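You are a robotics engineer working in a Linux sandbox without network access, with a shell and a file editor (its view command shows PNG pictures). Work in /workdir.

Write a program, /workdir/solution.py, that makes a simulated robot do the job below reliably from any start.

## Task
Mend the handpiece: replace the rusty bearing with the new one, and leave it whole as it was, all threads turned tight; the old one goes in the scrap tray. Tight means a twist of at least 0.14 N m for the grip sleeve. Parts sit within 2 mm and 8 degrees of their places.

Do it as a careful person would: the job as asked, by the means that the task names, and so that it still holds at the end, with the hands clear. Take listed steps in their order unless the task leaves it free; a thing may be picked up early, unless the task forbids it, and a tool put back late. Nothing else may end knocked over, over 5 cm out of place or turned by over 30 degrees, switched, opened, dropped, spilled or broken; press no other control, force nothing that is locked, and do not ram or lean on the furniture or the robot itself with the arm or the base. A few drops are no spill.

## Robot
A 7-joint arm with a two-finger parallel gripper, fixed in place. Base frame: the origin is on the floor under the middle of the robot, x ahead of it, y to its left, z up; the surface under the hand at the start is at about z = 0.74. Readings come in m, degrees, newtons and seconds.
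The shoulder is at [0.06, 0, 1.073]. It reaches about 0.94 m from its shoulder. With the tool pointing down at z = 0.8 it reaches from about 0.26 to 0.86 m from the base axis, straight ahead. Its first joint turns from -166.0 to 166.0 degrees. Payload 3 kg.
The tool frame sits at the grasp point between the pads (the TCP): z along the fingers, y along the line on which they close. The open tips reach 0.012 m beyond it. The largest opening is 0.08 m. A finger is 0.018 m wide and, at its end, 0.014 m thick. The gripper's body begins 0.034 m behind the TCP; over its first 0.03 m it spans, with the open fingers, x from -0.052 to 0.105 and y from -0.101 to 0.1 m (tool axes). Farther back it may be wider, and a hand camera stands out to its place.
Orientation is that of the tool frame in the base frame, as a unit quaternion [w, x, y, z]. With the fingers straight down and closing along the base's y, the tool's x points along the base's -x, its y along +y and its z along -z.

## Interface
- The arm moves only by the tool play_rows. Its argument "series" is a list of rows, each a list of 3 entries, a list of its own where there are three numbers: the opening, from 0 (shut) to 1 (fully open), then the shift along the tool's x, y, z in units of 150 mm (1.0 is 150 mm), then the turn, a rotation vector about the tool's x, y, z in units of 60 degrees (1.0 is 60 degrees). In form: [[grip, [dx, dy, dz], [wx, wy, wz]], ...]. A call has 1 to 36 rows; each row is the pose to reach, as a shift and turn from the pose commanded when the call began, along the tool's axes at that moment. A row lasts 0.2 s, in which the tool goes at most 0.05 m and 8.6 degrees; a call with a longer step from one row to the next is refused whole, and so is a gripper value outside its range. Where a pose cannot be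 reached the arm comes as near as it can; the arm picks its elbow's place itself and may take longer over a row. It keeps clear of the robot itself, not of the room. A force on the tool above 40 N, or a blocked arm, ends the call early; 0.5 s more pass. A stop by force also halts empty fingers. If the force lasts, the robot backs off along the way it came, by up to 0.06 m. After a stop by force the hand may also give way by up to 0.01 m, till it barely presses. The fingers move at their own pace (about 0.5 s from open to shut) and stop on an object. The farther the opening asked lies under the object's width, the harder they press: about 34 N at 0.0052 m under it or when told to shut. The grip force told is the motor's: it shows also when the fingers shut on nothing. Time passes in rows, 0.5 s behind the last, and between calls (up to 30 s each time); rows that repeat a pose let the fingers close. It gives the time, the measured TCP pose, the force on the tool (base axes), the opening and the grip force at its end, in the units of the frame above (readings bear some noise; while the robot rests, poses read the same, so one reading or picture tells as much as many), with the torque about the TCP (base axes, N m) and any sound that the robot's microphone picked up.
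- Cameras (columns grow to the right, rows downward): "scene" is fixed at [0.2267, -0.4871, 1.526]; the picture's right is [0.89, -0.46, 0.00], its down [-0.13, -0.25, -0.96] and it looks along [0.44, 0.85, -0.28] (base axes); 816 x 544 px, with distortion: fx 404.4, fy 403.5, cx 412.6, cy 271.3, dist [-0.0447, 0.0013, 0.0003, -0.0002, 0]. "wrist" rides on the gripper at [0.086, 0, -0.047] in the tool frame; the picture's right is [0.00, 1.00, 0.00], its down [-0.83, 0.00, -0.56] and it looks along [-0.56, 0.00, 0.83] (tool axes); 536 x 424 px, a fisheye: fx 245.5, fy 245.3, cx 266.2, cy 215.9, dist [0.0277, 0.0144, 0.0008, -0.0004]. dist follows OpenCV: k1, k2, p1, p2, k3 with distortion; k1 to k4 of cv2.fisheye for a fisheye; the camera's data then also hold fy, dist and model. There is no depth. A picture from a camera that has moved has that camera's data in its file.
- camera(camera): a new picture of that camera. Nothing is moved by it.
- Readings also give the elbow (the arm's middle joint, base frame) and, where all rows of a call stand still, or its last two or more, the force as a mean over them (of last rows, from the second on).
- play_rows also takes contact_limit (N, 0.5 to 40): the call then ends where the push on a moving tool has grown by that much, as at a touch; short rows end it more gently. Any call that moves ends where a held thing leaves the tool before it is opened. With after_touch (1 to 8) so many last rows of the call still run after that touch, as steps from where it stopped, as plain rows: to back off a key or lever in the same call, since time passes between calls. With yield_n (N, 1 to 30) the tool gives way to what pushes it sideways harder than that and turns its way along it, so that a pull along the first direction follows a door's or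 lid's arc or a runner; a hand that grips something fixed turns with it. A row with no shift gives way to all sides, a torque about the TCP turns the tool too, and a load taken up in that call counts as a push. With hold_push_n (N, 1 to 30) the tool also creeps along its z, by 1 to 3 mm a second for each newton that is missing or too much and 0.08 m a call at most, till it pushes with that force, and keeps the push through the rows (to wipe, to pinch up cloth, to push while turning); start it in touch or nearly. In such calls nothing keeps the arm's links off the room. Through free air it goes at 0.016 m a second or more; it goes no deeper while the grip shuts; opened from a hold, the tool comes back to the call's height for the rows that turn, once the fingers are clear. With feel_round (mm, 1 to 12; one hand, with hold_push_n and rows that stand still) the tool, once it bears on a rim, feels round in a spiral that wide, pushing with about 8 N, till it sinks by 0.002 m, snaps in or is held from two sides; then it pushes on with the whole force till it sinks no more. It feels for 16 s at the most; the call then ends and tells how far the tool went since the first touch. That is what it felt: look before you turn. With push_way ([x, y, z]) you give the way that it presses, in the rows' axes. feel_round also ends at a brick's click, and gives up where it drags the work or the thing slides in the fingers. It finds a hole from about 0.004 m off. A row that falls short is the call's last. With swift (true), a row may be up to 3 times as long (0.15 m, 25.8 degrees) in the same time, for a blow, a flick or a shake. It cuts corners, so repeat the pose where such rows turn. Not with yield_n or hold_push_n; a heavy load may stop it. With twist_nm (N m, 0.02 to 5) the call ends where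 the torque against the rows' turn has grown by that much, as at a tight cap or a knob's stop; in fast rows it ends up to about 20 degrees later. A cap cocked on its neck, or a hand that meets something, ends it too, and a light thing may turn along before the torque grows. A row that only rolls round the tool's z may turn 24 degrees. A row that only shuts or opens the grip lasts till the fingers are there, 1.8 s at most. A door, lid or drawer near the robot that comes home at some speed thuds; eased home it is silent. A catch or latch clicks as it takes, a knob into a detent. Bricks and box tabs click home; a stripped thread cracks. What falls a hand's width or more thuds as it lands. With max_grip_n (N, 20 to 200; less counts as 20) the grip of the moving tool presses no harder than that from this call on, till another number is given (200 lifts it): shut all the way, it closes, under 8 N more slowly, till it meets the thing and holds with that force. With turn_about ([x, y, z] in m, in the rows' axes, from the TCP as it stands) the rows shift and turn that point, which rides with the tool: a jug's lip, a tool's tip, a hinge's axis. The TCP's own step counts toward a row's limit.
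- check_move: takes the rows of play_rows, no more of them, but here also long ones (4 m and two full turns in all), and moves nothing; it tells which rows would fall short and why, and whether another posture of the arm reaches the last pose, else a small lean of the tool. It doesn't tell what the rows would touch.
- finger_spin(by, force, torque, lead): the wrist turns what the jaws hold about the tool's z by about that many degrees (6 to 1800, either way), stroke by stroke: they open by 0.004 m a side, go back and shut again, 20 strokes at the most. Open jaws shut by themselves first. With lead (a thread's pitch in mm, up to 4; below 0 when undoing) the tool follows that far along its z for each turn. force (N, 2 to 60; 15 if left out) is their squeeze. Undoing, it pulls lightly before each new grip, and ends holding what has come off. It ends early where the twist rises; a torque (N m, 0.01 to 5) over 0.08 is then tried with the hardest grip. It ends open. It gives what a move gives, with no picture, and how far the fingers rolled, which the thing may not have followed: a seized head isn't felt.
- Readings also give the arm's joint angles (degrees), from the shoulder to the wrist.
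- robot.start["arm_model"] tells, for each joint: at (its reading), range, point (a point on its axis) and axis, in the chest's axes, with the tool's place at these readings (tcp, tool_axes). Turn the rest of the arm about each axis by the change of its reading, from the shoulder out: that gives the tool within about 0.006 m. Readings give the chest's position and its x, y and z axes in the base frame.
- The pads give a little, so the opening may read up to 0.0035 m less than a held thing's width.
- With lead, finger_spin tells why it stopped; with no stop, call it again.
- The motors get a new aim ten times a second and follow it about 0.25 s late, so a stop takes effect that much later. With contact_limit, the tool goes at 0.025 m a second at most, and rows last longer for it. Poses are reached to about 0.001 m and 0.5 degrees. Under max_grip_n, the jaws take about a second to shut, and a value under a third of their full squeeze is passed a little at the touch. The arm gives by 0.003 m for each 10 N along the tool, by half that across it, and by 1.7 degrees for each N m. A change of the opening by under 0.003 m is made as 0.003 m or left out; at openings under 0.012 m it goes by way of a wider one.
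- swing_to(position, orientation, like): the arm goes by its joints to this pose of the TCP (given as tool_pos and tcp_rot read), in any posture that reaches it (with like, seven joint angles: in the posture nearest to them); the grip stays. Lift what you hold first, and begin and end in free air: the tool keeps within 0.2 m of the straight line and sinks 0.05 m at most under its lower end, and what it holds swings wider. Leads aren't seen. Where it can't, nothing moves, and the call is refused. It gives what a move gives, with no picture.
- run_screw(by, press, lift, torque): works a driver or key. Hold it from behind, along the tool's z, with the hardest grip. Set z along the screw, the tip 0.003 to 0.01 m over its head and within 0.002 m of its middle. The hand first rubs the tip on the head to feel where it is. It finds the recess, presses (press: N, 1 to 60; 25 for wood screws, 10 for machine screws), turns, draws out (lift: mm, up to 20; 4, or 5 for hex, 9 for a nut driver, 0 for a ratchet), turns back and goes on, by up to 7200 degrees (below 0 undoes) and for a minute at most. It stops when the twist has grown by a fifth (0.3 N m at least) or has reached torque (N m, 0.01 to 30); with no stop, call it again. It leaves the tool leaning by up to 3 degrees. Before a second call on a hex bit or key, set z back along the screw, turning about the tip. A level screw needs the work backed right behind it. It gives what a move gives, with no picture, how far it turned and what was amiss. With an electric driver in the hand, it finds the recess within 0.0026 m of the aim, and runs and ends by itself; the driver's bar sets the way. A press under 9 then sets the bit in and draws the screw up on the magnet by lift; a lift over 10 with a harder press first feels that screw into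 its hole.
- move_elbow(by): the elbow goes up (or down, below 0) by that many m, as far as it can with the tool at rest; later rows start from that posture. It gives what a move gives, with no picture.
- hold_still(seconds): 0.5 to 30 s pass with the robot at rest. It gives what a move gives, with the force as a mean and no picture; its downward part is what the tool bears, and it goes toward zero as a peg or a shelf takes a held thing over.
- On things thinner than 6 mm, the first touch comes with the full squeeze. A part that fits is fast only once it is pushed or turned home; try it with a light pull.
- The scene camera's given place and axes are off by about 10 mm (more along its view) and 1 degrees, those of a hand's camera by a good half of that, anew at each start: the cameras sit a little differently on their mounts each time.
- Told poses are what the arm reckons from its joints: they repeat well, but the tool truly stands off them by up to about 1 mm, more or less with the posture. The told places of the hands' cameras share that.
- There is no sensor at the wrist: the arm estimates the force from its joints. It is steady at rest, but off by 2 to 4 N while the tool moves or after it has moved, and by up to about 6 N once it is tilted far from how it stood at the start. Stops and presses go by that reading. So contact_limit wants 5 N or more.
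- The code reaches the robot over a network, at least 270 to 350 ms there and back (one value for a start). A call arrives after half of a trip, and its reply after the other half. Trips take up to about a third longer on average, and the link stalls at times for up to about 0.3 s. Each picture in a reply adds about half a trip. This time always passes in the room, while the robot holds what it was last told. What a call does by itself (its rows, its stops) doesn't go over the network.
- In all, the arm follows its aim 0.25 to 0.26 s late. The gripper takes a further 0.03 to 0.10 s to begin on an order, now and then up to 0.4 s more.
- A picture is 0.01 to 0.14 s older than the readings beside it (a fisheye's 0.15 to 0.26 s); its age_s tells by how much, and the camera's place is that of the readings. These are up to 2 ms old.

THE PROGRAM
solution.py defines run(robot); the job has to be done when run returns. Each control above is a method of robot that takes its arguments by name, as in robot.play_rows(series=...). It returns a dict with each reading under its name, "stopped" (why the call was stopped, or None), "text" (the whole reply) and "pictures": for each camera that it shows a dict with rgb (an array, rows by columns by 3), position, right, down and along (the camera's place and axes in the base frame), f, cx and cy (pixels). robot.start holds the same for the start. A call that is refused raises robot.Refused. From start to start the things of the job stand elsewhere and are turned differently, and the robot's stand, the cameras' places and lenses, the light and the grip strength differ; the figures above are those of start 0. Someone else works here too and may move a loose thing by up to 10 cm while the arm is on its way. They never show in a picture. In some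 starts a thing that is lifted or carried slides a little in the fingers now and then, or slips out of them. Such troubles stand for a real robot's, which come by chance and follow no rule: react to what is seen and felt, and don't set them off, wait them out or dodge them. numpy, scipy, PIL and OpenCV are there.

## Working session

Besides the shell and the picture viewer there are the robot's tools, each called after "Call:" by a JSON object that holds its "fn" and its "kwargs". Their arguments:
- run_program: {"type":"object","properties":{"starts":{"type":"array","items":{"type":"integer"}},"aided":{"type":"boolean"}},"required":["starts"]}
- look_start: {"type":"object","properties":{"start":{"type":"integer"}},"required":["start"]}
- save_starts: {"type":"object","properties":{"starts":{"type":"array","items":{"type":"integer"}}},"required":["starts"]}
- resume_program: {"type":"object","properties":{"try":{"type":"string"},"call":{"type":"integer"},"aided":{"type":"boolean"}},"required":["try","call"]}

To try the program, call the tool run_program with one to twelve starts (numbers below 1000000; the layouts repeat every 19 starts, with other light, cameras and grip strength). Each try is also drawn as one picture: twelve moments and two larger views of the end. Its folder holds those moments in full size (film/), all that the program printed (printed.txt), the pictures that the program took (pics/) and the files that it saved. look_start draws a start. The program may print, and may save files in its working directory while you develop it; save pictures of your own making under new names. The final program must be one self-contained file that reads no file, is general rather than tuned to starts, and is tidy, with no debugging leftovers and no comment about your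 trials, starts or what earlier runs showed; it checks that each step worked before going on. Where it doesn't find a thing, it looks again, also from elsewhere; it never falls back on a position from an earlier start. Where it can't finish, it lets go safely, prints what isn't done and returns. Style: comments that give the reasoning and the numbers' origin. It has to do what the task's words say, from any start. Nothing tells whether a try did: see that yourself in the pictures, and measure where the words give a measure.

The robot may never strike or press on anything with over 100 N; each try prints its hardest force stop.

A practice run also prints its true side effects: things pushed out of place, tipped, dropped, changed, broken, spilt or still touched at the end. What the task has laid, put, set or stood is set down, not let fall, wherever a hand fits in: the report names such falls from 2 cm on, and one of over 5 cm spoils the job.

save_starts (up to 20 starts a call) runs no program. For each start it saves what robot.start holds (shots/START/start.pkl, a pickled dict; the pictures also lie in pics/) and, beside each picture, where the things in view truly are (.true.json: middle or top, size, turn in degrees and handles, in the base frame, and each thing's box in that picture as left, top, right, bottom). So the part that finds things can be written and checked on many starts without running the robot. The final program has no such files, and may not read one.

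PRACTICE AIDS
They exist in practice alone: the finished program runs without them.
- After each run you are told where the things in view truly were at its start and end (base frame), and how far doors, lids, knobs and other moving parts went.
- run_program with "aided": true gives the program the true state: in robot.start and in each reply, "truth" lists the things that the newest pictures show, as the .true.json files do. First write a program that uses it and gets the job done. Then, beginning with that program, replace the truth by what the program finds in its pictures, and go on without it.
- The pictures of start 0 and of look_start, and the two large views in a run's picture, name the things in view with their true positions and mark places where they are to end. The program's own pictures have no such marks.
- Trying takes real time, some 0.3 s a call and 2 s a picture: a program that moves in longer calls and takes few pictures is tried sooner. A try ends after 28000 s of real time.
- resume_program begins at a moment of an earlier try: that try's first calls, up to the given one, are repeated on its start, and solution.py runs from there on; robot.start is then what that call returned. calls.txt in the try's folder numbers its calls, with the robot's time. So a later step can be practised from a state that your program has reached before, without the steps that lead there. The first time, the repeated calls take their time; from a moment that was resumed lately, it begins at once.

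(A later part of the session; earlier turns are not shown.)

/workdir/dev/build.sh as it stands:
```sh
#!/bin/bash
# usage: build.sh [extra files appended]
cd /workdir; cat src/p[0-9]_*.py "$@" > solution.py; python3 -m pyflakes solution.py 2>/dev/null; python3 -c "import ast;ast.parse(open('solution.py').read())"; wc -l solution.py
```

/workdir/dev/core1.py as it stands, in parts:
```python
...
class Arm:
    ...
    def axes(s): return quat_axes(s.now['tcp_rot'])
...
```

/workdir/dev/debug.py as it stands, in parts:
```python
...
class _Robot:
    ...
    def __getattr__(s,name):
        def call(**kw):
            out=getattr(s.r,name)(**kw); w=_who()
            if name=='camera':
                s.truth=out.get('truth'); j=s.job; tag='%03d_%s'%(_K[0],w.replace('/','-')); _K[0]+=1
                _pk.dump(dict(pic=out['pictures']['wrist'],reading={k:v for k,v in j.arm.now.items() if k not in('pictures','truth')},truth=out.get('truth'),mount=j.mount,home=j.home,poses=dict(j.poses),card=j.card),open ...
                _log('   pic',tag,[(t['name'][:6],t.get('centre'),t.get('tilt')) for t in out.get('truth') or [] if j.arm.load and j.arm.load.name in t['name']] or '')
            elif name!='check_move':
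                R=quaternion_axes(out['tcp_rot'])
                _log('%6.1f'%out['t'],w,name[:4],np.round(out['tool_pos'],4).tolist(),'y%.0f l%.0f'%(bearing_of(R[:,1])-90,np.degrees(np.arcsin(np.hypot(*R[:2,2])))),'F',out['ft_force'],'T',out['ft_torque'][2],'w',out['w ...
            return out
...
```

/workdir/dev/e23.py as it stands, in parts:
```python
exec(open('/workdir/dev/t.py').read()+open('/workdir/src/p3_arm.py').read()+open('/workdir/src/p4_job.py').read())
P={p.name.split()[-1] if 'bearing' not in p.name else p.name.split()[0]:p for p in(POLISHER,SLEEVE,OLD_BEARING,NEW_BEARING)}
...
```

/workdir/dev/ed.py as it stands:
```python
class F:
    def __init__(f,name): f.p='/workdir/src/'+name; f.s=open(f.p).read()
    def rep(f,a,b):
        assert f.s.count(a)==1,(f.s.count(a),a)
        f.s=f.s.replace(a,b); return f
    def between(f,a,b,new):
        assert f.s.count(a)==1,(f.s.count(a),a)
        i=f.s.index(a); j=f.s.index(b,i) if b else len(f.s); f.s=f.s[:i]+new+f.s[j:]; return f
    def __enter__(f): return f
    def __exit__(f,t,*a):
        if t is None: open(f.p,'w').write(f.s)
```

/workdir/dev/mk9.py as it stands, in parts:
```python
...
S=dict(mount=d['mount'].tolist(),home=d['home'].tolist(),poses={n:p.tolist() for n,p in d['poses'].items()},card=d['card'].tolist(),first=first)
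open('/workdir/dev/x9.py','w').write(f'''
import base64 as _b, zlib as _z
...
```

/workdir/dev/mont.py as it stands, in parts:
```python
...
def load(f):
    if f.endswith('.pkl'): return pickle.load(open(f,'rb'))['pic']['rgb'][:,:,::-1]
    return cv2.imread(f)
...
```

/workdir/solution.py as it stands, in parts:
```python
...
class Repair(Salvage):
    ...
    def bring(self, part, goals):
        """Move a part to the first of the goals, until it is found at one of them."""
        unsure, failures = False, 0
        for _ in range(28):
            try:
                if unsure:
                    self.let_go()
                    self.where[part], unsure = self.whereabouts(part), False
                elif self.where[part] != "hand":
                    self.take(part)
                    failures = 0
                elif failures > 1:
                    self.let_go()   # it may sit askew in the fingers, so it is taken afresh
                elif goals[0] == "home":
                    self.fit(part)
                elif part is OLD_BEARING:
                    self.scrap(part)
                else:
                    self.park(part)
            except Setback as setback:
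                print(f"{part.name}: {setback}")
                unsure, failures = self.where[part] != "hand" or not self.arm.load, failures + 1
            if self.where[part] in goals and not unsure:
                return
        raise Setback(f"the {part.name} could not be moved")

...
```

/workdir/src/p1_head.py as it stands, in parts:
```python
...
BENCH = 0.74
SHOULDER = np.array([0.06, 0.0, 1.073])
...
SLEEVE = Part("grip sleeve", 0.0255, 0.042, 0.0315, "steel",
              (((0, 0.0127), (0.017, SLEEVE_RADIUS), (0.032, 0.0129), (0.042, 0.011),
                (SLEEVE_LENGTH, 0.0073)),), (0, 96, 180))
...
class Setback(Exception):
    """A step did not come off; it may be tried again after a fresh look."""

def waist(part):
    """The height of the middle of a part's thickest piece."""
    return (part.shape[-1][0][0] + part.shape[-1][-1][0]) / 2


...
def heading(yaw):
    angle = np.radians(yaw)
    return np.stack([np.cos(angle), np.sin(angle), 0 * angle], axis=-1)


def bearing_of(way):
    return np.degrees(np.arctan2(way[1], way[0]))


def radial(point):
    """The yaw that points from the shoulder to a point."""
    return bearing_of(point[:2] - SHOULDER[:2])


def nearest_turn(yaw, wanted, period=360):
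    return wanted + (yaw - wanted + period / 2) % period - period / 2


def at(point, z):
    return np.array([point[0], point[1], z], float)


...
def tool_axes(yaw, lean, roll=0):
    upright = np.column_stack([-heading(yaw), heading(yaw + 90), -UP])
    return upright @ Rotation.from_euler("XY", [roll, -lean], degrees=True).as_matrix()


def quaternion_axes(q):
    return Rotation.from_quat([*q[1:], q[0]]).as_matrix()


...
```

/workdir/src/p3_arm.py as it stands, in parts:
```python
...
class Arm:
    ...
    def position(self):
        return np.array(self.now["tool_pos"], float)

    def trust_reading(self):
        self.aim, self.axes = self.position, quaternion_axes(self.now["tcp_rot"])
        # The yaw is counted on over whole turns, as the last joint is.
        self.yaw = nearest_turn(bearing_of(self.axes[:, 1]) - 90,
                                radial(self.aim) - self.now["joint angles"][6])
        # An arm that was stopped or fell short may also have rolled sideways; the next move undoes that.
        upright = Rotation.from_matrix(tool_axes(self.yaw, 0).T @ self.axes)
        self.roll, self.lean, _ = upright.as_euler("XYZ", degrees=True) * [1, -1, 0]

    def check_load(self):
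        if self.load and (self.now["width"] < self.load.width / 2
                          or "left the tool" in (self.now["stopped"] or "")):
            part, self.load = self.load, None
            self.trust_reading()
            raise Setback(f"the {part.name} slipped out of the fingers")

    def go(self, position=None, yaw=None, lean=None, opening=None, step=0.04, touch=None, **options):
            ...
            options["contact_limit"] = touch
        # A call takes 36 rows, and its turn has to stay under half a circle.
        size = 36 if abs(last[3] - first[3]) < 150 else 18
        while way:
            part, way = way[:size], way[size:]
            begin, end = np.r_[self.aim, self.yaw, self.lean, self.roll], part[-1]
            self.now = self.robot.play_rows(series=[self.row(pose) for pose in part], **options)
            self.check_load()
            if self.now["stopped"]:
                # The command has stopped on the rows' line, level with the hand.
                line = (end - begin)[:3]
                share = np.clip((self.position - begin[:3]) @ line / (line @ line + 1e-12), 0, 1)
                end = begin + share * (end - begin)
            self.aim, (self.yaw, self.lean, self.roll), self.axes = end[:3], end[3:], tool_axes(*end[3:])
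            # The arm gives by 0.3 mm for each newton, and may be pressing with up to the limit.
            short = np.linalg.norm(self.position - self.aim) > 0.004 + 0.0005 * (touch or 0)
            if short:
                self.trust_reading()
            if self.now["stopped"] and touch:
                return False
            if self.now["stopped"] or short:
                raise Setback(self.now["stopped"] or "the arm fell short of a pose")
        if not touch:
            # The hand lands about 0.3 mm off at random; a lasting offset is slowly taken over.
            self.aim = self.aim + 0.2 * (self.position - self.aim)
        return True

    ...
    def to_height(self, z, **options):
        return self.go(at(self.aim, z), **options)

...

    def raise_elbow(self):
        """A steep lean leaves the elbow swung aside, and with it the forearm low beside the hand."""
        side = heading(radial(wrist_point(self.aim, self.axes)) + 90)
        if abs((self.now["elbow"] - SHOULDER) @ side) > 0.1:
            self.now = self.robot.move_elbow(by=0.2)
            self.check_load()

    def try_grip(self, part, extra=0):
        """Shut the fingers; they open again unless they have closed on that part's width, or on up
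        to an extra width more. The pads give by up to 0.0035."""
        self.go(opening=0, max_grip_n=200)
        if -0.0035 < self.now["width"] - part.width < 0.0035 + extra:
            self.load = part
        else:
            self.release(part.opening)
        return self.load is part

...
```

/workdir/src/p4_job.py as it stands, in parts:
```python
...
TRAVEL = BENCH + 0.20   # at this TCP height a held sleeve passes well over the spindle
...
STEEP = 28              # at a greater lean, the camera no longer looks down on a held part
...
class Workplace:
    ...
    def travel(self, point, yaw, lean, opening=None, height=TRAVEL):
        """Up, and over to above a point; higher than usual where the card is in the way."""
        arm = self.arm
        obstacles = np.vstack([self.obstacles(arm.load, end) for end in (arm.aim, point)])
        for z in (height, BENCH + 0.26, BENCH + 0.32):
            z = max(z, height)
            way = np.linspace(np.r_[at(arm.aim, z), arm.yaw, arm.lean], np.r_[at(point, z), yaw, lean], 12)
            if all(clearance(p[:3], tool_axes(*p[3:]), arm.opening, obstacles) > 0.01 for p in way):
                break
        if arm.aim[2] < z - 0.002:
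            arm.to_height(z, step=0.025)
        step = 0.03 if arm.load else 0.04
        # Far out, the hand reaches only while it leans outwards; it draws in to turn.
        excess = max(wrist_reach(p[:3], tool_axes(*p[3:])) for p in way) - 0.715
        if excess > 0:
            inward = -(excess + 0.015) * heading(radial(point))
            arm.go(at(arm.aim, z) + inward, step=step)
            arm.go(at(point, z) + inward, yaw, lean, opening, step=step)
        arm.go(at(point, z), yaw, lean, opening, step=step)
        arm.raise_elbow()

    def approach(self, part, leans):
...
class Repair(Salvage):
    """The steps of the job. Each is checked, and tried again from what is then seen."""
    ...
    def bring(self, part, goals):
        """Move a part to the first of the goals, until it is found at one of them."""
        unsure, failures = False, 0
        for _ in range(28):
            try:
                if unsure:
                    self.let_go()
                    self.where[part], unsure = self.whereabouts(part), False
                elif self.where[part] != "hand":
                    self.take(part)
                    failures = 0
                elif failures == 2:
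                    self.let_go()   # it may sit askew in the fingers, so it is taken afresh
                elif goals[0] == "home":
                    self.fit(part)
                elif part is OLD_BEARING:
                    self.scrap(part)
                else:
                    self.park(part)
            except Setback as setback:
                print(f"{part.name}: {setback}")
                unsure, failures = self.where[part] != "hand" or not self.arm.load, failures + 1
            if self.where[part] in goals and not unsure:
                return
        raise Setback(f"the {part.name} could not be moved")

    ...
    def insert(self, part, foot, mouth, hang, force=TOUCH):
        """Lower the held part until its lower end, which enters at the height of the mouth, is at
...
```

```bash
cd /workdir; python3 - <<'E'
import pickle,glob,numpy as np
for run,ks in (('064_start81',range(38,50)),('061_start81',range(10,42)),('058_start68',range(70,97))):
  fs=sorted(glob.glob(f'runs/{run}/*.pkl')); print(run)
  exec(open('src/p1_head.py').read())
  for k in ks:
    if k>=len(fs): break
    d=pickle.load(open(fs[k],'rb')); r=d['reading']; R=quaternion_axes(r['tcp_rot'])
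    if 'inspect' in fs[k]: continue
    print(k,fs[k].split('/')[-1][:30],np.round(r['tool_pos'],3),'l%.0f'%np.degrees(np.arcsin(np.hypot(*R[:2,2]))),r['joint angles'],r['elbow'])
E
grep -c raise_elbow runs/064_start81/log.txt; grep -B1 raise_elbow runs/064_start81/log.txt | cut -c1-200 | head -30
```

```text
064_start81
42 042_bring-fit.pkl [0.359 0.572 0.94 ] l56 [123.3, 44.2, -58.7, 109.9, 163.7, 3.6, -118.3] [-0.0189, 0.2479, 1.27]
43 043_bring-fit.pkl [0.359 0.571 0.94 ] l56 [124.6, 45.5, -59.6, 110.5, 159.8, 4.2, -112.8] [-0.026, 0.25, 1.2651]
44 044_bring-fit.pkl [0.358 0.569 0.938] l29 [69.8, 35.8, -2.5, 85.3, 162.1, -32.9, -143.8] [0.1499, 0.2351, 1.2809]
45 045_bring-fit.pkl [0.359 0.57  0.939] l30 [69.7, 35.7, -2.1, 85.4, 161.0, -32.8, -142.8] [0.15, 0.2351, 1.281]
46 046_bring-fit.pkl [0.359 0.57  0.938] l30 [69.6, 35.7, -2.0, 85.4, 160.9, -32.8, -142.8] [0.15, 0.235, 1.2808]
47 047_bring-fit.pkl [0.359 0.57  0.94 ] l30 [69.6, 35.8, -2.0, 85.2, 161.0, -33.0, -142.9] [0.1501, 0.235, 1.2809]
48 048_bring-fit.pkl [0.358 0.569 0.939] l30 [69.3, 35.6, -1.5, 85.6, 160.3, -32.9, -142.3] [0.151, 0.2342, 1.2818]
49 049_bring-fit.pkl [0.358 0.57  0.938] l30 [69.6, 35.8, -1.9, 85.4, 160.8, -32.9, -142.7] [0.1498, 0.2349, 1.281]
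061_start81
14 014_bring-park-look_from_above [0.22  0.451 0.94 ] l48 [-14.0, -25.1, 96.2, 142.6, -38.0, 38.6, 118.9] [-0.0579, 0.1139, 1.3551]
15 015_bring-park-look_from_above [0.221 0.453 0.94 ] l48 [-14.5, -25.2, 96.5, 142.4, -38.1, 38.2, 118.6] [-0.0581, 0.115, 1.355]
16 016_bring-park-approach.pkl [0.228 0.7   0.94 ] l47 [-63.8, -38.4, 134.0, 109.8, -45.5, 3.9, 86.2] [0.0072, 0.2432, 1.2851]
17 017_bring-park-approach.pkl [0.227 0.701 0.827] l47 [-62.2, -57.4, 130.3, 104.9, -42.6, -5.8, 96.7] [-0.022, 0.2901, 1.199]
18 018_bring-park.pkl [0.226 0.699 0.847] l47 [-61.4, -54.1, 130.2, 106.9, -41.2, -4.8, 93.4] [-0.0222, 0.2819, 1.215]
19 019_bring-take-take_off.pkl [0.358 0.571 0.94 ] l0 [-95.4, -26.7, 155.3, 104.4, 14.2, 51.8, 8.5] [0.1141, 0.2049, 1.3211]
20 020_bring-scrap-approach.pkl [0.381 0.4   0.94 ] l0 [-87.0, -6.6, 138.3, 133.7, 6.3, 41.7, -77.8] [0.1101, 0.1, 1.3801]
21 021_bring-scrap-approach.pkl [0.381 0.4   0.8  ] l0 [-89.9, -29.6, 145.1, 131.8, 36.3, 28.3, -98.6] [0.1068, 0.2152, 1.314]
22 022_bring-scrap-look_from_abov [0.382 0.399 0.94 ] l0 [-63.7, -11.7, 114.8, 133.4, 16.1, 42.6, -85.0] [0.0839, 0.1208, 1.375]
23 023_take-pick_up-approach.pkl [0.512 0.482 0.94 ] l0 [-88.6, -41.1, 126.1, 98.3, 37.8, 60.3, -70.0] [0.1209, 0.2458, 1.2789]
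24 024_take-pick_up-approach.pkl [0.513 0.483 0.811] l0 [-94.6, -52.1, 135.5, 97.9, 46.3, 49.9, -74.4] [0.1408, 0.2799, 1.221]
25 025_bring-take-pick_up.pkl [0.513 0.483 0.778] l0 [-96.1, -55.7, 137.6, 96.4, 48.7, 47.9, -75.4] [0.1471, 0.2879, 1.2011]
26 026_bring-fit.pkl [0.359 0.571 0.94 ] l0 [-66.0, -43.9, 118.1, 101.9, 43.7, 62.2, -8.7] [0.0259, 0.2549, 1.2739]
27 027_bring-fit.pkl [0.359 0.571 0.941] l0 [-66.1, -43.7, 118.3, 101.8, 43.3, 62.1, -8.0] [0.0271, 0.2549, 1.2752]
28 028_take-pick_up-approach.pkl [0.226 0.701 0.94 ] l0 [-62.4, -57.0, 118.7, 79.8, 50.4, 72.3, 48.0] [-0.0089, 0.288, 1.2121]
29 029_take-pick_up-approach.pkl [0.228 0.701 0.826] l0 [-65.5, -64.8, 125.8, 80.4, 55.2, 62.9, 46.1] [-0.006, 0.307, 1.164]
30 030_bring-take-pick_up.pkl [0.226 0.701 0.793] l0 [-66.5, -67.9, 127.4, 79.2, 57.1, 60.8, 45.8] [-0.0039, 0.3118, 1.1461]
31 031_bring-fit.pkl [0.359 0.571 0.94 ] l0 [-66.1, -43.7, 118.2, 102.1, 43.7, 61.8, -8.1] [0.0261, 0.2551, 1.275]
32 032_bring-fit.pkl [0.359 0.571 0.94 ] l0 [-65.5, -44.2, 117.5, 102.1, 44.3, 62.0, -8.9] [0.0239, 0.2561, 1.2732]
33 033_tighten-run_down.pkl [0.359 0.572 0.858] l1 [-70.5, -49.8, 125.6, 102.3, 48.6, 55.2, -73.1] [0.0332, 0.2789, 1.241]
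34 034_take-pick_up-approach.pkl [0.266 0.662 0.94 ] l0 [-58.8, -59.2, 110.4, 87.4, 56.7, 73.7, 39.7] [-0.0221, 0.2849, 1.2099]
35 035_take-pick_up-approach.pkl [0.266 0.662 0.826] l0 [-61.7, -67.1, 118.1, 87.8, 63.3, 65.0, 37.4] [-0.0209, 0.304, 1.1601]
36 036_bring-take-pick_up.pkl [0.266 0.663 0.793] l0 [-63.0, -69.9, 120.3, 86.7, 65.2, 62.8, 37.1] [-0.0181, 0.309, 1.1431]
37 037_bring-fit-look_from_above. [0.266 0.662 0.94 ] l0 [-58.8, -59.2, 110.5, 87.5, 56.7, 73.7, 39.6] [-0.0221, 0.2851, 1.21]
38 038_bring-fit.pkl [0.359 0.571 0.94 ] l0 [-62.2, -50.3, 111.1, 101.1, 51.5, 66.8, -12.0] [0.0059, 0.2681, 1.252]
39 039_bring-fit.pkl [0.359 0.571 0.94 ] l0 [-62.2, -50.3, 111.1, 101.1, 51.4, 66.7, -11.9] [0.0058, 0.2679, 1.2519]
40 040_press_polisher.pkl [0.359 0.571 0.94 ] l0 [-62.2, -50.3, 111.2, 101.2, 51.5, 66.7, -11.9] [0.0058, 0.2679, 1.2519]
41 041_.pkl [0.358 0.571 1.021] l0 [-59.8, -45.5, 105.2, 97.5, 45.9, 73.9, -9.1] [0.008, 0.2479, 1.2791]
058_start68
70 070_bring-whereabouts-approach [0.333 0.738 0.939] l0 [80.0, 57.2, -20.3, 51.7, 17.8, 73.4, 58.4] [0.1421, 0.2981, 1.1791]
71 071_bring-whereabouts-approach [0.334 0.738 0.826] l0 [80.1, 65.8, -20.2, 53.2, 20.7, 63.8, 57.0] [0.1431, 0.3101, 1.1322]
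72 072_rescue-find-revisit.pkl [0.436 0.581 1.039] l0 [79.7, 30.1, -28.9, 84.9, 15.5, 68.8, -1.5] [0.139, 0.21, 1.31]
73 073_rescue-find-revisit.pkl [0.462 0.6   0.97 ] l0 [70.8, 38.1, -19.5, 80.2, 13.4, 63.8, -50.8] [0.1699, 0.2329, 1.2739]
74 074_rescue-find-revisit.pkl [0.461 0.601 0.97 ] l0 [83.7, 42.6, -37.8, 80.0, 27.0, 66.2, 52.8] [0.1391, 0.2551, 1.262]
75 075_rescue-find-revisit.pkl [0.518 0.5   0.96 ] l0 [75.3, 33.3, -33.5, 94.1, 20.9, 58.9, 0.6] [0.1627, 0.212, 1.2989]
76 076_rescue-find-revisit.pkl [0.369 0.65  0.959] l0 [83.1, 39.4, -24.7, 81.2, 17.2, 63.2, -4.4] [0.1249, 0.252, 1.27]
77 077_rescue-find-revisit.pkl [0.462 0.6   0.945] l0 [77.9, 41.7, -29.1, 81.4, 21.6, 62.3, 0.6] [0.155, 0.25, 1.2609]
81 081_bring-whereabouts.pkl [0.465 0.606 0.939] l0 [81.4, 45.6, -35.1, 78.6, 27.4, 64.4, -2.8] [0.148, 0.263, 1.246]
82 082_bring-whereabouts-approach [0.333 0.737 0.94 ] l0 [87.4, 60.6, -36.6, 51.3, 32.6, 76.1, 53.4] [0.123, 0.305, 1.17]
83 083_bring-whereabouts-approach [0.334 0.738 0.827] l0 [87.1, 69.6, -35.3, 52.0, 36.2, 67.1, 52.1] [0.1241, 0.3171, 1.1201]
84 084_rescue-find-revisit.pkl [0.437 0.581 1.04 ] l0 [85.7, 32.2, -37.2, 84.6, 20.3, 69.9, -4.1] [0.127, 0.22, 1.3051]
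85 085_rescue-find-revisit.pkl [0.462 0.6   0.97 ] l0 [76.0, 39.6, -26.7, 79.9, 18.4, 64.8, -53.0] [0.1591, 0.241, 1.2698]
86 086_rescue-find-revisit.pkl [0.461 0.6   0.97 ] l0 [87.4, 45.2, -44.1, 79.2, 32.4, 68.2, 50.1] [0.1301, 0.263, 1.2539]
87 087_rescue-find-revisit.pkl [0.517 0.501 0.96 ] l0 [80.6, 35.5, -40.2, 93.9, 26.0, 60.1, -2.3] [0.151, 0.223, 1.2942]
88 088_rescue-find-revisit.pkl [0.368 0.65  0.959] l0 [89.0, 41.5, -32.9, 81.0, 23.5, 64.4, -7.2] [0.11, 0.2598, 1.264]
89 089_rescue-find-revisit.pkl [0.462 0.6   0.945] l0 [81.4, 43.5, -34.4, 80.6, 25.7, 63.8, -1.7] [0.146, 0.2568, 1.255]
96 096_.pkl [0.545 0.433 0.94 ] l56 [121.5, 83.6, -78.4, 117.4, 52.6, 27.2, 44.9] [-0.036, 0.3118, 1.092]
3
 239.9 _insp2/inspect/travel play [-0.0656, 0.6237, 0.9405] y-139 l0 F [1.4, 0.8, -0.2] T -0.08 w 0.08 0.1 J3 57   
 242.0 inspect/travel/raise_elbow move [-0.0657, 0.624, 0.9401] y-139 l0 F [-1.4, 1.2, 1.1] T -0.01 w 0.08 0.1 J3 8   
--
 598.0 fit/over_home/travel play [0.3586, 0.5716, 0.9395] y45 l56 F [0.9, 0.9, -3.8] T 0.01 w 0.026 41.0 J3 -59   
 599.2 over_home/travel/raise_elbow move [0.3587, 0.5716, 0.9397] y45 l56 F [1.4, 0.8, -3.2] T 0.02 w 0.026 40.9 J3 -59   
--
 672.9 fit/over_home/travel play [0.3591, 0.5715, 0.9397] y45 l56 F [-1.3, 0.1, -0.6] T -0.08 w 0.026 41.7 J3 -66   
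 674.5 over_home/travel/raise_elbow move [0.3589, 0.571, 0.9396] y45 l56 F [0.2, 0.4, -2.3] T -0.05 w 0.026 41.6 J3 -60   
```

```bash
cd /workdir; cat > /tmp/ed4.py <<'E'
import sys; sys.path.insert(0,'/workdir/dev')
from ed import F
with F('p1_head.py') as f:
    f.rep('''def waist(part):''','''class OutOfReach(Setback):
    """The arm fell short of a pose."""


def waist(part):''')
with F('p3_arm.py') as f:
    f.between('''    def raise_elbow(self):''','''    def try_grip(''','''    def unwind(self):
        """Leaning outwards takes the wrist through its straight position. There it may flip over, and
        then rows cannot bring the hand upright. So it goes by its joints, high over the card."""
        with suppress(OutOfReach):
            self.to_height(BENCH + 0.35, step=0.025)
        yaw = float(radial(self.aim))
        x, y, z, w = Rotation.from_matrix(tool_axes(yaw, 0)).as_quat().tolist()
        with suppress(self.robot.Refused):
            self.now = self.robot.swing_to(position=at(SHOULDER + 0.52 * heading(yaw), BENCH + 0.35).tolist(),
                                           orientation=[w, x, y, z], like=[yaw, -5, 0, 122, 0, 63, 0])
        self.trust_reading()
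        self.check_load()

''')
    f.rep('''        # The yaw is counted on over whole turns, as the last joint is.
        self.yaw = nearest_turn(bearing_of(self.axes[:, 1]) - 90,
                                radial(self.aim) - self.now["joint angles"][6])
''','''        # The yaw is counted on over whole turns, as the two rolling joints of the wrist are.
        self.yaw = nearest_turn(bearing_of(self.axes[:, 1]) - 90,
                                radial(self.aim) - sum(self.now["joint angles"][4::2]))
''')
    f.rep('''            if self.now["stopped"] or short:
                raise Setback(self.now["stopped"] or "the arm fell short of a pose")
''','''            if self.now["stopped"]:
                raise Setback(self.now["stopped"])
            if short:
                raise OutOfReach("the arm fell short of a pose")
''')
with F('p4_job.py') as f:
    f.rep('''        arm.raise_elbow()
''','')
    f.rep('''        arm = self.arm
        obstacles = np.vstack([self.obstacles(arm.load, end) for end in (arm.aim, point)])
''','''        arm = self.arm
        if lean < STEEP and (arm.lean > STEEP or abs(arm.now["joint angles"][4]) > 100):
            arm.unwind()
        obstacles = np.vstack([self.obstacles(arm.load, end) for end in (arm.aim, point)])
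''')
    f.rep('elif failures == 2:','elif failures > 1:')
E
python3 /tmp/ed4.py; dev/build.sh
python3 - <<'E'
import pickle,glob,numpy as np
# largest |J5| in ordinary runs
for run in sorted(glob.glob('/workdir/runs/059_start*')):
    j=np.array([pickle.load(open(f,'rb'))['reading']['joint angles'] for f in sorted(glob.glob(run+'/*.pkl'))])
    print(run[-7:],abs(j[:,4]).max(),j[:,5].min())
E
awk '$2>590 && $2<602' runs/064_start81/calls.txt
```

```text
1641 solution.py
start70 42.7 23.1
start71 36.2 36.6
start72 39.9 31.2
start73 38.8 39.3
start74 38.1 39.6
start75 35.3 35.2
start76 42.1 26.9
start77 36.9 30.7
start78 28.5 38.8
start79 40.4 30.7
start80 18.0 40.0
start81 39.9 45.3
200 591.2 s play_rows
201 596.0 s play_rows
202 598.0 s play_rows
203 599.2 s move_elbow
204 599.5 s camera
205 601.2 s play_rows
```

```bash
cd /workdir; cat > /tmp/ed5.py <<'E'
import sys; sys.path.insert(0,'/workdir/dev')
from ed import F
with F('p4_job.py') as f:
    f.rep('''            arm.unwind()
''','''            arm.to_height(max(arm.aim[2], TRAVEL), step=0.025)
            arm.unwind()
''')
E
python3 /tmp/ed5.py; python3 dev/mk9.py 060_start81 14 SLEEVE seat,hand,home,seat 5
cat > dev/x13.py <<'E'
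_R0=Repair.__init__
def _R1(self,robot):
    _R0(self,robot); self.arm.load=SLEEVE; self.arm.opening=0; self.offset,self.drop=0.003,0.031
    print(robot.start['width'],robot.start['joint angles'])
Repair.__init__=_R1
_br=Repair.bring
def _br2(self,part,goals):
    if goals!=('hand',): _br(self,part,goals)
Repair.bring=_br2
PROBES=PROBES[:3]
E
sed -i "s/'J3 %.0f'%out\['joint angles'\]\[2\]/'J3 %.0f J5 %.0f J6 %.0f'%tuple(out['joint angles'][k] for k in (2,4,5))/" dev/debug.py
dev/build.sh dev/debug.py dev/x9.py dev/x13.py >/dev/null
```

```text
/workdir/runs/060_start81/014_bring-park-look_from_above.pkl 48 173.5 s camera
```

Call:
{"fn": "resume_program", "kwargs": {"try": "064_start81", "call": 201, "aided": true}}

```text
start 81: the program ran to its end; ended at 1219 s after 214 calls; force stops 0; side effects: none; picture: runs/065_start81/film.png
truly, at the start (base frame, m): new bearing middle [0.513, 0.483, 0.765], turned -31.0 degrees; grip sleeve middle [0.359, 0.571, 0.853], turned -45.0 degrees; rubber polisher middle [0.359, 0.571, 0.892], turned -45.0 degrees; scrap tray top [0.381, 0.4, 0.744], turned -146.0 degrees
truly, at the end (base frame, m): new bearing middle [0.513, 0.483, 0.765], turned -31.0 degrees; grip sleeve middle [0.359, 0.571, 0.853], turned -93.0 degrees; rubber polisher middle [0.359, 0.571, 0.892], turned -45.0 degrees; scrap tray top [0.387, 0.395, 0.744], turned -149.0 degrees; leaflet middle [0.409, 0.786, 0.873], turned -48.0 degrees; parts board middle [0.247, 0.684, 0.754], turned -45.0 degrees; scrap tray middle [0.387, 0.395, 0.751], turned -149.0 degrees; bearing holder middle [0.534, 0.471, 0.753], turned -31.0 degrees
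0.0 [102.0, 23.4, -29.8, 115.4, 163.2, 12.5, -152.1]
now hand
put on the grip sleeve
grip sleeve: the grip sleeve slipped out of the fingers
  truth [([-0.065, 0.625, 0.753], 96)]
grip sleeve: the grip sleeve slipped out of the fingers
  truth [([0.462, 0.542, 0.753], 96)]
grip sleeve: the grip sleeve slipped out of the fingers
  truth [([0.465, 0.44, 0.753], 96)]
  truth [([0.221, 0.455, 0.753], 96)]
tighten the grip sleeve
put in the polisher
press the polisher home
```

```bash
cd /workdir; grep -n "" runs/065_start81/log.txt | grep -v "revisit\|inspect\|track\|fit_part" | cut -c1-200 | sed -n 1,170p
```

```text
1:     > stance grip sleeve [0.3587 0.5709 0.8595] [ 6.99 44.73 55.95]
2: 599.6 fit/over_home/travel play [0.359, 0.5705, 0.94] y45 l56 F [-0.3, 1.7, -1.2] T -0.12 w 0.0 32.0 J3 -59 J5 164 J6 3   
3: 600.9 _br2/bring/let_go play [0.3589, 0.5706, 0.9399] y45 l56 F [-0.3, 1.7, -1.3] T -0.12 w 0.0299 0.0 J3 -59 J5 164 J6 3   
4:     > stance grip sleeve [0.3587 0.5709 0.8595] [ 0.   44.73  0.  ]
5: 602.2 whereabouts/over_home/travel play [0.3589, 0.5706, 0.9399] y45 l56 F [-0.4, 1.7, -1.3] T -0.13 w 0.0299 0.0 J3 -59 J5 164 J6 3   
6: 604.7 over_home/travel/unwind play [0.3596, 0.5705, 1.0899] y45 l56 F [-0.6, -0.4, -1.4] T 0.13 w 0.0299 0.0 J3 -50 J5 131 J6 -15   
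7: 608.9 over_home/travel/unwind swin [0.3014, 0.4601, 1.0901] y62 l0 F [1.1, -0.6, 0.6] T 0.03 w 0.0299 0.1 J3 -0 J5 -0 J6 63   
8: 611.0 whereabouts/over_home/travel play [0.3582, 0.5714, 0.9391] y45 l0 F [0.9, 0.9, -1.5] T 0.04 w 0.0421 0.0 J3 0 J5 -0 J6 51   
9:   pic 000__br2-bring-whereabouts 
10:     > is_home ['grip sleeve'] False
11:     > stance grip sleeve [0.2278 0.7018 0.7815] [0.4  4.73 0.  ]
12: 615.4 whereabouts/approach/travel play [0.2279, 0.7023, 0.9395] y5 l0 F [1.9, -2.4, -1.6] T -0.04 w 0.0421 0.2 J3 -2 J5 2 J6 60   
13:   pic 001_bring-whereabouts-approach 
14: 617.8 bring/whereabouts/approach play [0.2287, 0.7005, 0.8268] y5 l0 F [-0.4, -1.0, -0.1] T -0.08 w 0.0421 0.1 J3 -2 J5 2 J6 49   
15:   pic 002_bring-whereabouts-approach 
16:     > is_seated ['grip sleeve'] False
17:     > whereabouts ['grip sleeve'] astray
54: 697.9 rescue/seize/travel play [-0.066, 0.6235, 0.9404] y-139 l0 F [1.7, -1.6, -0.6] T 0.0 w 0.08 0.1 J3 40 J5 -24 J6 53   
55: 702.3 rescue/seize/travel play [-0.0662, 0.6247, 0.9401] y77 l0 F [-1.0, -2.5, -0.1] T 0.02 w 0.037 0.1 J3 17 J5 -9 J6 51   
56: 704.6 rescue/seize/travel play [-0.0666, 0.6249, 0.9399] y30 l0 F [0.1, -0.1, 0.8] T 0.04 w 0.037 0.1 J3 8 J5 -4 J6 50   
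57: 712.6 rescue/seize/sink play [-0.0666, 0.6254, 0.7976] y30 l0 F [3.0, -0.6, 0.2] T 0.02 w 0.037 0.1 J3 7 J5 -7 J6 36 8  
58: 715.8 rescue/seize/sink play [-0.0664, 0.6252, 0.7541] y30 l0 F [0.4, -0.6, -1.9] T 0.12 w 0.037 0.0 J3 6 J5 -8 J6 32 8  
59: 717.3 seize/grip/try_grip play [-0.0665, 0.6252, 0.7541] y30 l0 F [0.5, -0.5, -1.9] T 0.13 w 0.0258 40.9 J3 6 J5 -8 J6 32   
60:     > stance grip sleeve [0.2187 0.4509 0.77  ] [ 10.43  -5.27 -55.  ]
61: 719.2 take/rescue/lay_aside play [-0.0664, 0.6245, 0.7833] y30 l0 F [2.7, -0.2, -1.4] T -0.04 w 0.0258 41.0 J3 7 J5 -7 J6 34   
62: 721.6 rescue/lay_aside/travel play [-0.0663, 0.6244, 0.9403] y30 l0 F [-0.2, 0.0, -0.5] T -0.02 w 0.0258 41.7 J3 10 J5 -5 J6 50   
63: 725.1 rescue/lay_aside/travel play [0.219, 0.4506, 0.9395] y-5 l0 F [-0.9, -0.9, 0.8] T 0.09 w 0.0122 0.1 J3 -2 J5 0 J6 40   ['heard: thud']
64: 726.4 _br2/bring/let_go play [0.2188, 0.4508, 0.9395] y-5 l0 F [0.1, -1.1, 0.4] T 0.0 w 0.0299 0.1 J3 -2 J5 0 J6 40   
65:     > stance grip sleeve [0.3587 0.5709 0.8595] [ 0.   44.73  0.  ]
66: 729.0 whereabouts/over_home/travel play [0.3588, 0.5706, 0.9413] y45 l0 F [1.0, -1.5, -0.7] T -0.09 w 0.0421 0.1 J3 -4 J5 2 J6 51   
67:   pic 014__br2-bring-whereabouts 
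68:     > is_home ['grip sleeve'] False
69:     > stance grip sleeve [0.2281 0.7002 0.7815] [0.4  4.73 0.  ]
70: 732.7 whereabouts/approach/travel play [0.2284, 0.7005, 0.9411] y4 l0 F [0.8, -0.2, -1.2] T 0.09 w 0.0421 0.0 J3 -6 J5 4 J6 59   
71:   pic 015_bring-whereabouts-approach 
73:     > identify ['tray'] [ 0.3846  0.3966 30.37  ]
75:     > stance grip sleeve [0.2279 0.7013 0.7815] [0.4  4.73 0.  ]
76: 735.9 whereabouts/approach/travel play [0.2283, 0.7012, 0.9411] y4 l0 F [0.4, 0.3, -0.2] T 0.05 w 0.0421 0.1 J3 -6 J5 4 J6 59   
77:   pic 016_bring-whereabouts-approach 
78: 738.2 bring/whereabouts/approach play [0.2282, 0.7025, 0.8272] y4 l0 F [0.9, -1.5, -0.7] T 0.12 w 0.0421 0.0 J3 -7 J5 7 J6 49   
79:   pic 017_bring-whereabouts-approach 
80:     > is_seated ['grip sleeve'] False
81:     > whereabouts ['grip sleeve'] astray
114: 810.9 rescue/seize/travel play [0.4573, 0.5408, 0.9401] y25 l10 F [0.0, -0.6, 0.4] T 0.01 w 0.069 0.0 J3 -13 J5 1 J6 39   
115: 818.9 rescue/seize/sink play [0.457, 0.5414, 0.7982] y25 l10 F [0.1, -1.5, -0.7] T 0.07 w 0.069 0.0 J3 -11 J5 4 J6 25 8  
116: 822.0 rescue/seize/sink play [0.457, 0.5418, 0.7596] y25 l10 F [1.1, -0.6, -1.3] T -0.02 w 0.069 0.1 J3 -10 J5 5 J6 22 8  
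117: 823.9 seize/grip/try_grip play [0.457, 0.5417, 0.7596] y25 l10 F [1.0, -0.7, -1.2] T -0.01 w 0.057 41.2 J3 -10 J5 5 J6 22   
118:     > stance grip sleeve [0.2187 0.4509 0.77  ] [ 10.43  -5.27 -55.  ]
119: 825.8 take/rescue/lay_aside play [0.4569, 0.5416, 0.7889] y25 l10 F [-1.3, -0.7, 0.8] T -0.05 w 0.057 41.3 J3 -10 J5 4 J6 25   
120: 827.3 rescue/lay_aside/travel play [0.4574, 0.5409, 0.8609] y25 l10 F [1.6, -1.0, -0.3] T 0.06 w 0.0 31.8 J3 -12 J5 3 J6 31  row 4: the held thing left the tool; the commanded pose is n 
121: 828.6 _br2/bring/let_go play [0.4574, 0.5409, 0.8611] y25 l10 F [1.6, -1.2, 0.2] T 0.04 w 0.0299 0.1 J3 -12 J5 3 J6 31   
122:     > stance grip sleeve [0.3587 0.5709 0.8595] [ 0.   44.73  0.  ]
123: 830.7 whereabouts/over_home/travel play [0.4573, 0.5404, 0.9401] y25 l10 F [0.5, -1.1, 0.9] T 0.03 w 0.0299 0.1 J3 -12 J5 1 J6 40   
124: 832.3 whereabouts/over_home/travel play [0.3583, 0.5707, 0.9397] y45 l0 F [1.6, -1.8, -1.1] T 0.02 w 0.0421 0.1 J3 -4 J5 2 J6 51   
125:   pic 029__br2-bring-whereabouts 
126:     > is_home ['grip sleeve'] False
127:     > stance grip sleeve [0.2279 0.7    0.7815] [0.4  4.73 0.  ]
128: 836.2 whereabouts/approach/travel play [0.2274, 0.6999, 0.939] y5 l0 F [1.6, -2.0, 0.6] T 0.11 w 0.0421 0.1 J3 -8 J5 6 J6 60   
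129:   pic 030_bring-whereabouts-approach 
131: 838.6 bring/whereabouts/approach play [0.2279, 0.7009, 0.8266] y5 l0 F [1.4, 0.3, -0.3] T -0.05 w 0.0421 0.2 J3 -7 J5 6 J6 49   
132:   pic 031_bring-whereabouts-approach 
133:     > is_seated ['grip sleeve'] False
134:     > whereabouts ['grip sleeve'] astray
171: 924.7 rescue/seize/travel play [0.4642, 0.4381, 0.94] y-193 l0 F [2.2, -1.4, -1.2] T -0.08 w 0.08 0.2 J3 6 J5 -3 J6 46   
172: 929.3 rescue/seize/travel play [0.4643, 0.4391, 0.9399] y28 l0 F [1.4, -0.6, 0.8] T 0.11 w 0.0741 0.1 J3 -11 J5 5 J6 47   
173: 930.8 rescue/seize/travel play [0.4642, 0.4396, 0.9399] y12 l0 F [1.9, 0.1, -2.0] T 0.05 w 0.0741 0.0 J3 -13 J5 5 J6 47   
174: 938.9 rescue/seize/sink play [0.4648, 0.4396, 0.7969] y12 l0 F [0.2, -1.4, -0.7] T -0.01 w 0.0741 0.0 J3 -11 J5 12 J6 31 8  
175: 942.1 rescue/seize/sink play [0.4648, 0.4396, 0.7532] y12 l0 F [0.9, -0.2, 0.1] T 0.07 w 0.0741 0.1 J3 -9 J5 13 J6 27 8  
176: 943.6 seize/grip/try_grip play [0.4647, 0.4396, 0.7533] y12 l0 F [1.0, -0.1, 0.1] T 0.07 w 0.0593 40.7 J3 -9 J5 13 J6 27   
177:     > stance grip sleeve [0.2187 0.4509 0.77  ] [ 10.43  -5.27 -55.  ]
178: 945.5 take/rescue/lay_aside play [0.4647, 0.4394, 0.7831] y12 l0 F [-1.1, 0.2, -1.4] T 0.03 w 0.0593 41.3 J3 -10 J5 12 J6 30   
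179: 948.0 rescue/lay_aside/travel play [0.464, 0.439, 0.94] y12 l0 F [-0.2, -0.2, -1.1] T -0.03 w 0.0593 41.4 J3 -14 J5 6 J6 47   
180: 952.4 rescue/lay_aside/travel play [0.3343, 0.4456, 0.9402] y-206 l0 F [2.1, 0.6, 0.8] T -0.04 w 0.0593 40.7 J3 6 J5 -1 J6 42   
181: 956.7 rescue/lay_aside/travel play [0.2185, 0.4512, 0.9391] y-81 l0 F [-0.4, -1.6, 0.2] T 0.05 w 0.0589 38.6 J3 18 J5 0 J6 40   
182: 959.1 take/rescue/lay_aside play [0.2188, 0.451, 0.8099] y-80 l0 F [2.1, -0.4, 0.8] T 0.0 w 0.0589 38.6 J3 12 J5 -11 J6 21   
183: 964.3 rescue/lay_aside/sink play [0.2193, 0.4511, 0.7536] y-80 l0 F [1.5, -1.8, 0.9] T 0.08 w 0.0589 38.9 J3 12 J5 -23 J6 15 6 row 22: touch; the commanded pose now lies on the row's line 
184: 965.7 rescue/lay_aside/sink play [0.2193, 0.4511, 0.7536] y-80 l0 F [1.6, -1.1, -0.8] T 0.07 w 0.0589 38.5 J3 12 J5 -23 J6 15 6 row 3: touch; the commanded pose now lies on the row's line, 
185: 967.0 take/rescue/lay_aside play [0.2194, 0.4509, 0.7543] y-80 l0 F [0.4, 0.9, -1.3] T 0.0 w 0.0589 38.5 J3 12 J5 -23 J6 15   
186: 968.5 rescue/lay_aside/release play [0.2194, 0.4509, 0.7542] y-80 l0 F [0.5, 0.8, -0.9] T 0.0 w 0.0649 0.1 J3 12 J5 -23 J6 15   
187: 970.3 take/rescue/lay_aside hold [0.2194, 0.4509, 0.7542] y-80 l0 F [0.5, 0.9, -0.9] T 0.0 w 0.0649 0.0 J3 12 J5 -23 J6 15   
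188: 973.4 take/rescue/lay_aside play [0.2194, 0.4509, 0.8097] y-80 l0 F [-0.9, 0.5, 0.1] T 0.02 w 0.0649 0.1 J3 20 J5 -18 J6 22   
205:1019.0 rescue/seize/travel play [0.2186, 0.4512, 0.9398] y-169 l0 F [2.2, -3.3, 0.8] T -0.06 w 0.0798 0.1 J3 34 J5 0 J6 40   
206:1023.4 rescue/seize/travel play [0.2227, 0.4538, 0.9403] y52 l29 F [0.6, -1.8, -1.0] T 0.01 w 0.0377 0.0 J3 27 J5 1 J6 76   
207:1025.9 rescue/seize/travel play [0.2246, 0.4543, 0.9399] y-2 l40 F [2.5, -2.5, -4.4] T -0.21 w 0.0377 0.1 J3 23 J5 32 J6 68   
208:1034.0 rescue/seize/sink play [0.2237, 0.4543, 0.7991] y-2 l40 F [3.3, -0.6, -2.9] T 0.13 w 0.0377 0.0 J3 22 J5 31 J6 52 8  
209:1037.2 rescue/seize/sink play [0.2238, 0.4547, 0.7557] y-2 l40 F [2.4, -0.2, -4.9] T 0.02 w 0.0377 0.1 J3 21 J5 30 J6 48 8  
210:1038.6 seize/grip/try_grip play [0.2238, 0.4547, 0.7557] y-2 l40 F [2.5, -0.1, -4.9] T 0.02 w 0.0253 41.0 J3 21 J5 30 J6 48   
211:1040.5 bring/take/rescue play [0.2235, 0.4545, 0.7855] y-2 l40 F [2.7, -0.6, -5.2] T -0.14 w 0.0253 41.1 J3 22 J5 30 J6 50   
212:1043.0 take/rescue/travel play [0.2239, 0.4544, 0.9403] y-2 l40 F [3.6, 0.6, -4.8] T 0.04 w 0.0253 40.9 J3 24 J5 32 J6 68   
213:1047.7 take/rescue/travel play [0.2721, 0.6038, 0.9407] y71 l56 F [-0.2, -1.4, -2.4] T -0.1 w 0.0253 40.7 J3 60 J5 -148 J6 21   
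214:     > stance grip sleeve [0.3587 0.5709 0.8595] [ 7.   44.73 56.  ]
215:1049.7 fit/over_home/travel play [0.3589, 0.571, 0.9398] y45 l56 F [1.0, 0.1, -0.8] T -0.03 w 0.0253 41.3 J3 68 J5 -132 J6 43   
216:   pic 046__br2-bring-fit [('grip s', [0.362, 0.573, 0.936], 1)]
217:1051.8 bring/fit/insert play [0.3562, 0.5695, 0.9239] y45 l56 F [-0.8, -0.3, -1.9] T -0.03 w 0.0253 41.0 J3 69 J5 -135 J6 47   
218:1056.2 bring/fit/insert play [0.3561, 0.5692, 0.8606] y45 l56 F [1.6, -0.5, -0.8] T 0.17 w 0.0253 40.8 J3 66 J5 -145 J6 54 6 row 18: touch; the commanded pose now lies on the row's line 
219:1057.6 bring/fit/release play [0.3561, 0.5692, 0.8606] y45 l56 F [1.2, -0.1, -1.3] T 0.17 w 0.0421 0.1 J3 66 J5 -145 J6 54   
220:     > stance grip sleeve [0.3587 0.5709 0.8595] [ 0.   44.73  0.  ]
221:1059.6 fit/over_home/travel play [0.3557, 0.5688, 0.9396] y45 l56 F [0.8, 0.7, -0.4] T 0.04 w 0.0421 0.2 J3 77 J5 -136 J6 53   
222:1062.0 over_home/travel/unwind play [0.3563, 0.5688, 1.0893] y45 l56 F [-1.2, 0.4, -0.8] T -0.09 w 0.0421 0.0 J3 94 J5 -114 J6 52   
223:1066.3 over_home/travel/unwind swin [0.3, 0.4617, 1.0892] y63 l0 F [1.2, -0.9, -0.9] T -0.1 w 0.0421 0.0 J3 4 J5 0 J6 63   
224:1068.3 fit/over_home/travel play [0.3588, 0.5712, 0.9405] y45 l0 F [3.0, -1.7, -0.2] T 0.03 w 0.0421 0.1 J3 1 J5 0 J6 51   
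225:   pic 047__br2-bring-fit 
226:     > is_home ['grip sleeve'] True
227:     > stance grip sleeve [0.3587 0.5709 0.8595] [ 0.   44.73  0.  ]
228:1070.2 run_down/over_home/travel play [0.3589, 0.5711, 0.9407] y45 l0 F [3.0, -1.7, -0.2] T 0.02 w 0.0421 0.2 J3 1 J5 0 J6 51   
229:1071.9 tighten/run_down play [0.3589, 0.5715, 0.8867] y45 l0 F [0.1, -1.8, -0.7] T 0.03 w 0.0421 0.0 J3 1 J5 -0 J6 45   
230:1074.1 tighten/run_down/around_sleeve play [0.3584, 0.5715, 0.8595] y45 l0 F [1.2, -2.0, 0.3] T -0.06 w 0.0421 0.1 J3 2 J5 -0 J6 42 8  
231:1136.9 tighten/run_down/spin fing [0.3587, 0.5711, 0.8565] y-67 l1 F [1.9, 0.4, -1.4] T -0.16 w 0.0393 0.0 J3 -18 J5 16 J6 41   ['fingers rolled: 1010.0']
232:1138.2 tighten/run_down/around_sleeve play [0.3591, 0.5709, 0.858] y-67 l1 F [2.0, -1.3, 0.1] T 0.0 w 0.0423 0.1 J3 -20 J5 18 J6 42 8  
233:1172.2 tighten/run_down/spin fing [0.3585, 0.5713, 0.8589] y-260 l1 F [2.5, -1.1, -0.8] T -0.04 w 0.0393 0.1 J3 17 J5 -13 J6 42  the twist at the wrist rose to the torque asked for ['fingers rolle
234:   pic 048_tighten-run_down 
235:     > collar_gap [] 0.0
236:1174.7 tighten play [0.3583, 0.571, 0.8575] y65 l0 F [0.6, 0.0, 0.2] T 0.09 w 0.0423 0.1 J3 10 J5 -8 J6 42   
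237:1176.1 tighten/grip/try_grip play [0.3585, 0.5716, 0.8579] y65 l0 F [0.0, 1.7, 0.4] T 0.05 w 0.0253 40.7 J3 10 J5 -8 J6 42   
238:1177.4 tighten/twist play [0.3584, 0.5713, 0.8579] y64 l0 F [0.2, 0.1, -0.3] T -0.22 w 0.0253 40.5 J3 10 J5 -8 J6 42  row 2: the torque grew by the amount asked; the commanded po 
239:1178.9 tighten/release play [0.3584, 0.5713, 0.8578] y64 l0 F [1.1, -0.2, -0.6] T -0.06 w 0.0423 0.1 J3 10 J5 -8 J6 42   
240:     > shared_lean ['polisher'] 0
241:     > stance polisher [0.2663 0.6616 0.7812] [0.4  4.73 0.  ]
242:1182.5 pick_up/approach/travel play [0.3584, 0.5717, 0.9401] y64 l0 F [0.4, -1.2, -2.1] T 0.03 w 0.0423 0.1 J3 12 J5 -7 J6 51   
243:1185.2 pick_up/approach/travel play [0.2654, 0.6613, 0.9397] y5 l0 F [1.2, 0.7, 0.1] T -0.03 w 0.0345 0.1 J3 5 J5 -3 J6 56   
244:   pic 049_take-pick_up-approach 
246:1187.6 take/pick_up/approach play [0.2664, 0.6629, 0.8257] y5 l0 F [0.8, -1.5, -0.8] T -0.03 w 0.0345 0.0 J3 4 J5 -4 J6 45   
247:   pic 050_take-pick_up-approach 
248:     > is_seated ['polisher'] True
249:1191.0 pick_up/close_on/sink play [0.2663, 0.6628, 0.7811] y5 l0 F [0.4, -0.3, -0.5] T 0.01 w 0.0345 0.0 J3 4 J5 -5 J6 42 8  
250:1192.4 close_on/grip/try_grip play [0.2664, 0.6628, 0.7813] y5 l0 F [0.4, -0.3, -0.4] T 0.01 w 0.0184 40.7 J3 4 J5 -5 J6 42   
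251:1194.3 bring/take/pick_up play [0.2665, 0.6626, 0.793] y5 l0 F [1.2, -0.7, -0.1] T -0.07 w 0.0184 40.4 J3 4 J5 -5 J6 42   
252:   pic 051_bring-take-pick_up [('rubber', [0.267, 0.663, 0.779], 2)]
253:1196.9 bring/take/pick_up play [0.2664, 0.6629, 0.8266] y5 l0 F [-0.3, 0.9, -0.7] T 0.02 w 0.0184 41.3 J3 4 J5 -4 J6 45   
254:1198.9 bring/fit/look_from_above play [0.2658, 0.6629, 0.9398] y5 l0 F [0.6, 0.6, -0.4] T 0.14 w 0.0184 40.9 J3 5 J5 -4 J6 56   
255:   pic 052_bring-fit-look_from_above [('rubber', [0.266, 0.663, 0.925], 0)]
256:     > stance polisher [0.3587 0.5709 0.9052] [ 0.   44.73  0.  ]
257:1201.6 fit/over_home/travel play [0.3592, 0.5707, 0.9404] y45 l0 F [0.3, -2.6, 0.2] T 0.08 w 0.0184 41.5 J3 10 J5 -6 J6 51   
258:   pic 053__br2-bring-fit [('rubber', [0.359, 0.57, 0.925], 0)]
259:     > head_sag [] 0.0015999999999998932
260:     > shank_tip [] [-0.0014  0.0007 -0.    ]
261:     > head_sag [] 0.0023999999999998883
262:     > shank_tip [] [-0.0008  0.0001 -0.    ]
263:     > head_sag [] 0.0023999999999998883
264:1203.7 bring/fit/insert play [0.3592, 0.5709, 0.9234] y45 l0 F [1.8, -1.8, -1.0] T 0.06 w 0.0184 41.6 J3 10 J5 -6 J6 49   
265:1205.7 bring/fit/insert play [0.3589, 0.5717, 0.9152] y45 l0 F [-0.8, 1.6, -0.1] T 0.04 w 0.0184 41.2 J3 10 J5 -6 J6 48 8  
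266:1207.6 bring/fit/insert play [0.359, 0.5719, 0.9062] y45 l0 F [-0.1, -0.8, 9.7] T 0.0 w 0.0184 41.3 J3 8 J5 -5 J6 47 26  ['heard: snap']
267:1208.8 bring/fit/release play [0.359, 0.572, 0.9062] y45 l0 F [1.8, 0.1, 0.0] T 0.04 w 0.0184 41.7 J3 8 J5 -5 J6 47   
268:1210.3 bring/fit/release play [0.359, 0.572, 0.9062] y45 l0 F [1.7, -0.5, -0.3] T 0.01 w 0.0345 0.1 J3 8 J5 -5 J6 47   
269:     > stance polisher [0.3587 0.5709 0.9052] [ 0.   44.73  0.  ]
270:1211.9 fit/over_home/travel play [0.3593, 0.5724, 0.9401] y45 l0 F [1.8, -1.7, 1.1] T -0.07 w 0.0345 0.2 J3 9 J5 -5 J6 51   
271:1213.2 fit/over_home/travel play [0.3586, 0.5711, 0.94] y45 l0 F [0.6, -2.4, -0.3] T 0.04 w 0.0345 0.1 J3 9 J5 -5 J6 51   
272:   pic 054__br2-bring-fit 
273:     > is_home ['polisher'] True
274:     > stance polisher [0.3587 0.5709 0.9052] [ 0.   44.73  0.  ]
275:1215.1 press_polisher/over_home/travel play [0.3586, 0.5711, 0.9399] y45 l0 F [0.6, -2.3, -0.4] T 0.04 w 0.0345 0.1 J3 9 J5 -5 J6 51   
276:   pic 055_press_polisher 
277:     > head_sag [] -0.00020000000000009593
278:1216.8 withdraw/let_go play [0.3586, 0.5711, 0.9399] y45 l0 F [0.7, -2.4, -0.3] T 0.04 w 0.0345 0.0 J3 9 J5 -5 J6 51   
279:1218.5 withdraw play [0.3585, 0.5718, 1.0201] y45 l0 F [0.5, 0.1, 0.6] T 0.05 w 0.0345 0.1 J3 10 J5 -4 J6 61   
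280:   pic 056_ 
281:mount [-1.9  4.2 -2.8 -2.2  2.1 -4. ] home [ 0.35874348  0.57094472 44.72512117] {'board': array([2.46629533e-01, 6.83189703e-01, 3.14753707e+02]), 'holder': array([  0.53268771,   0.46977243, 329
```

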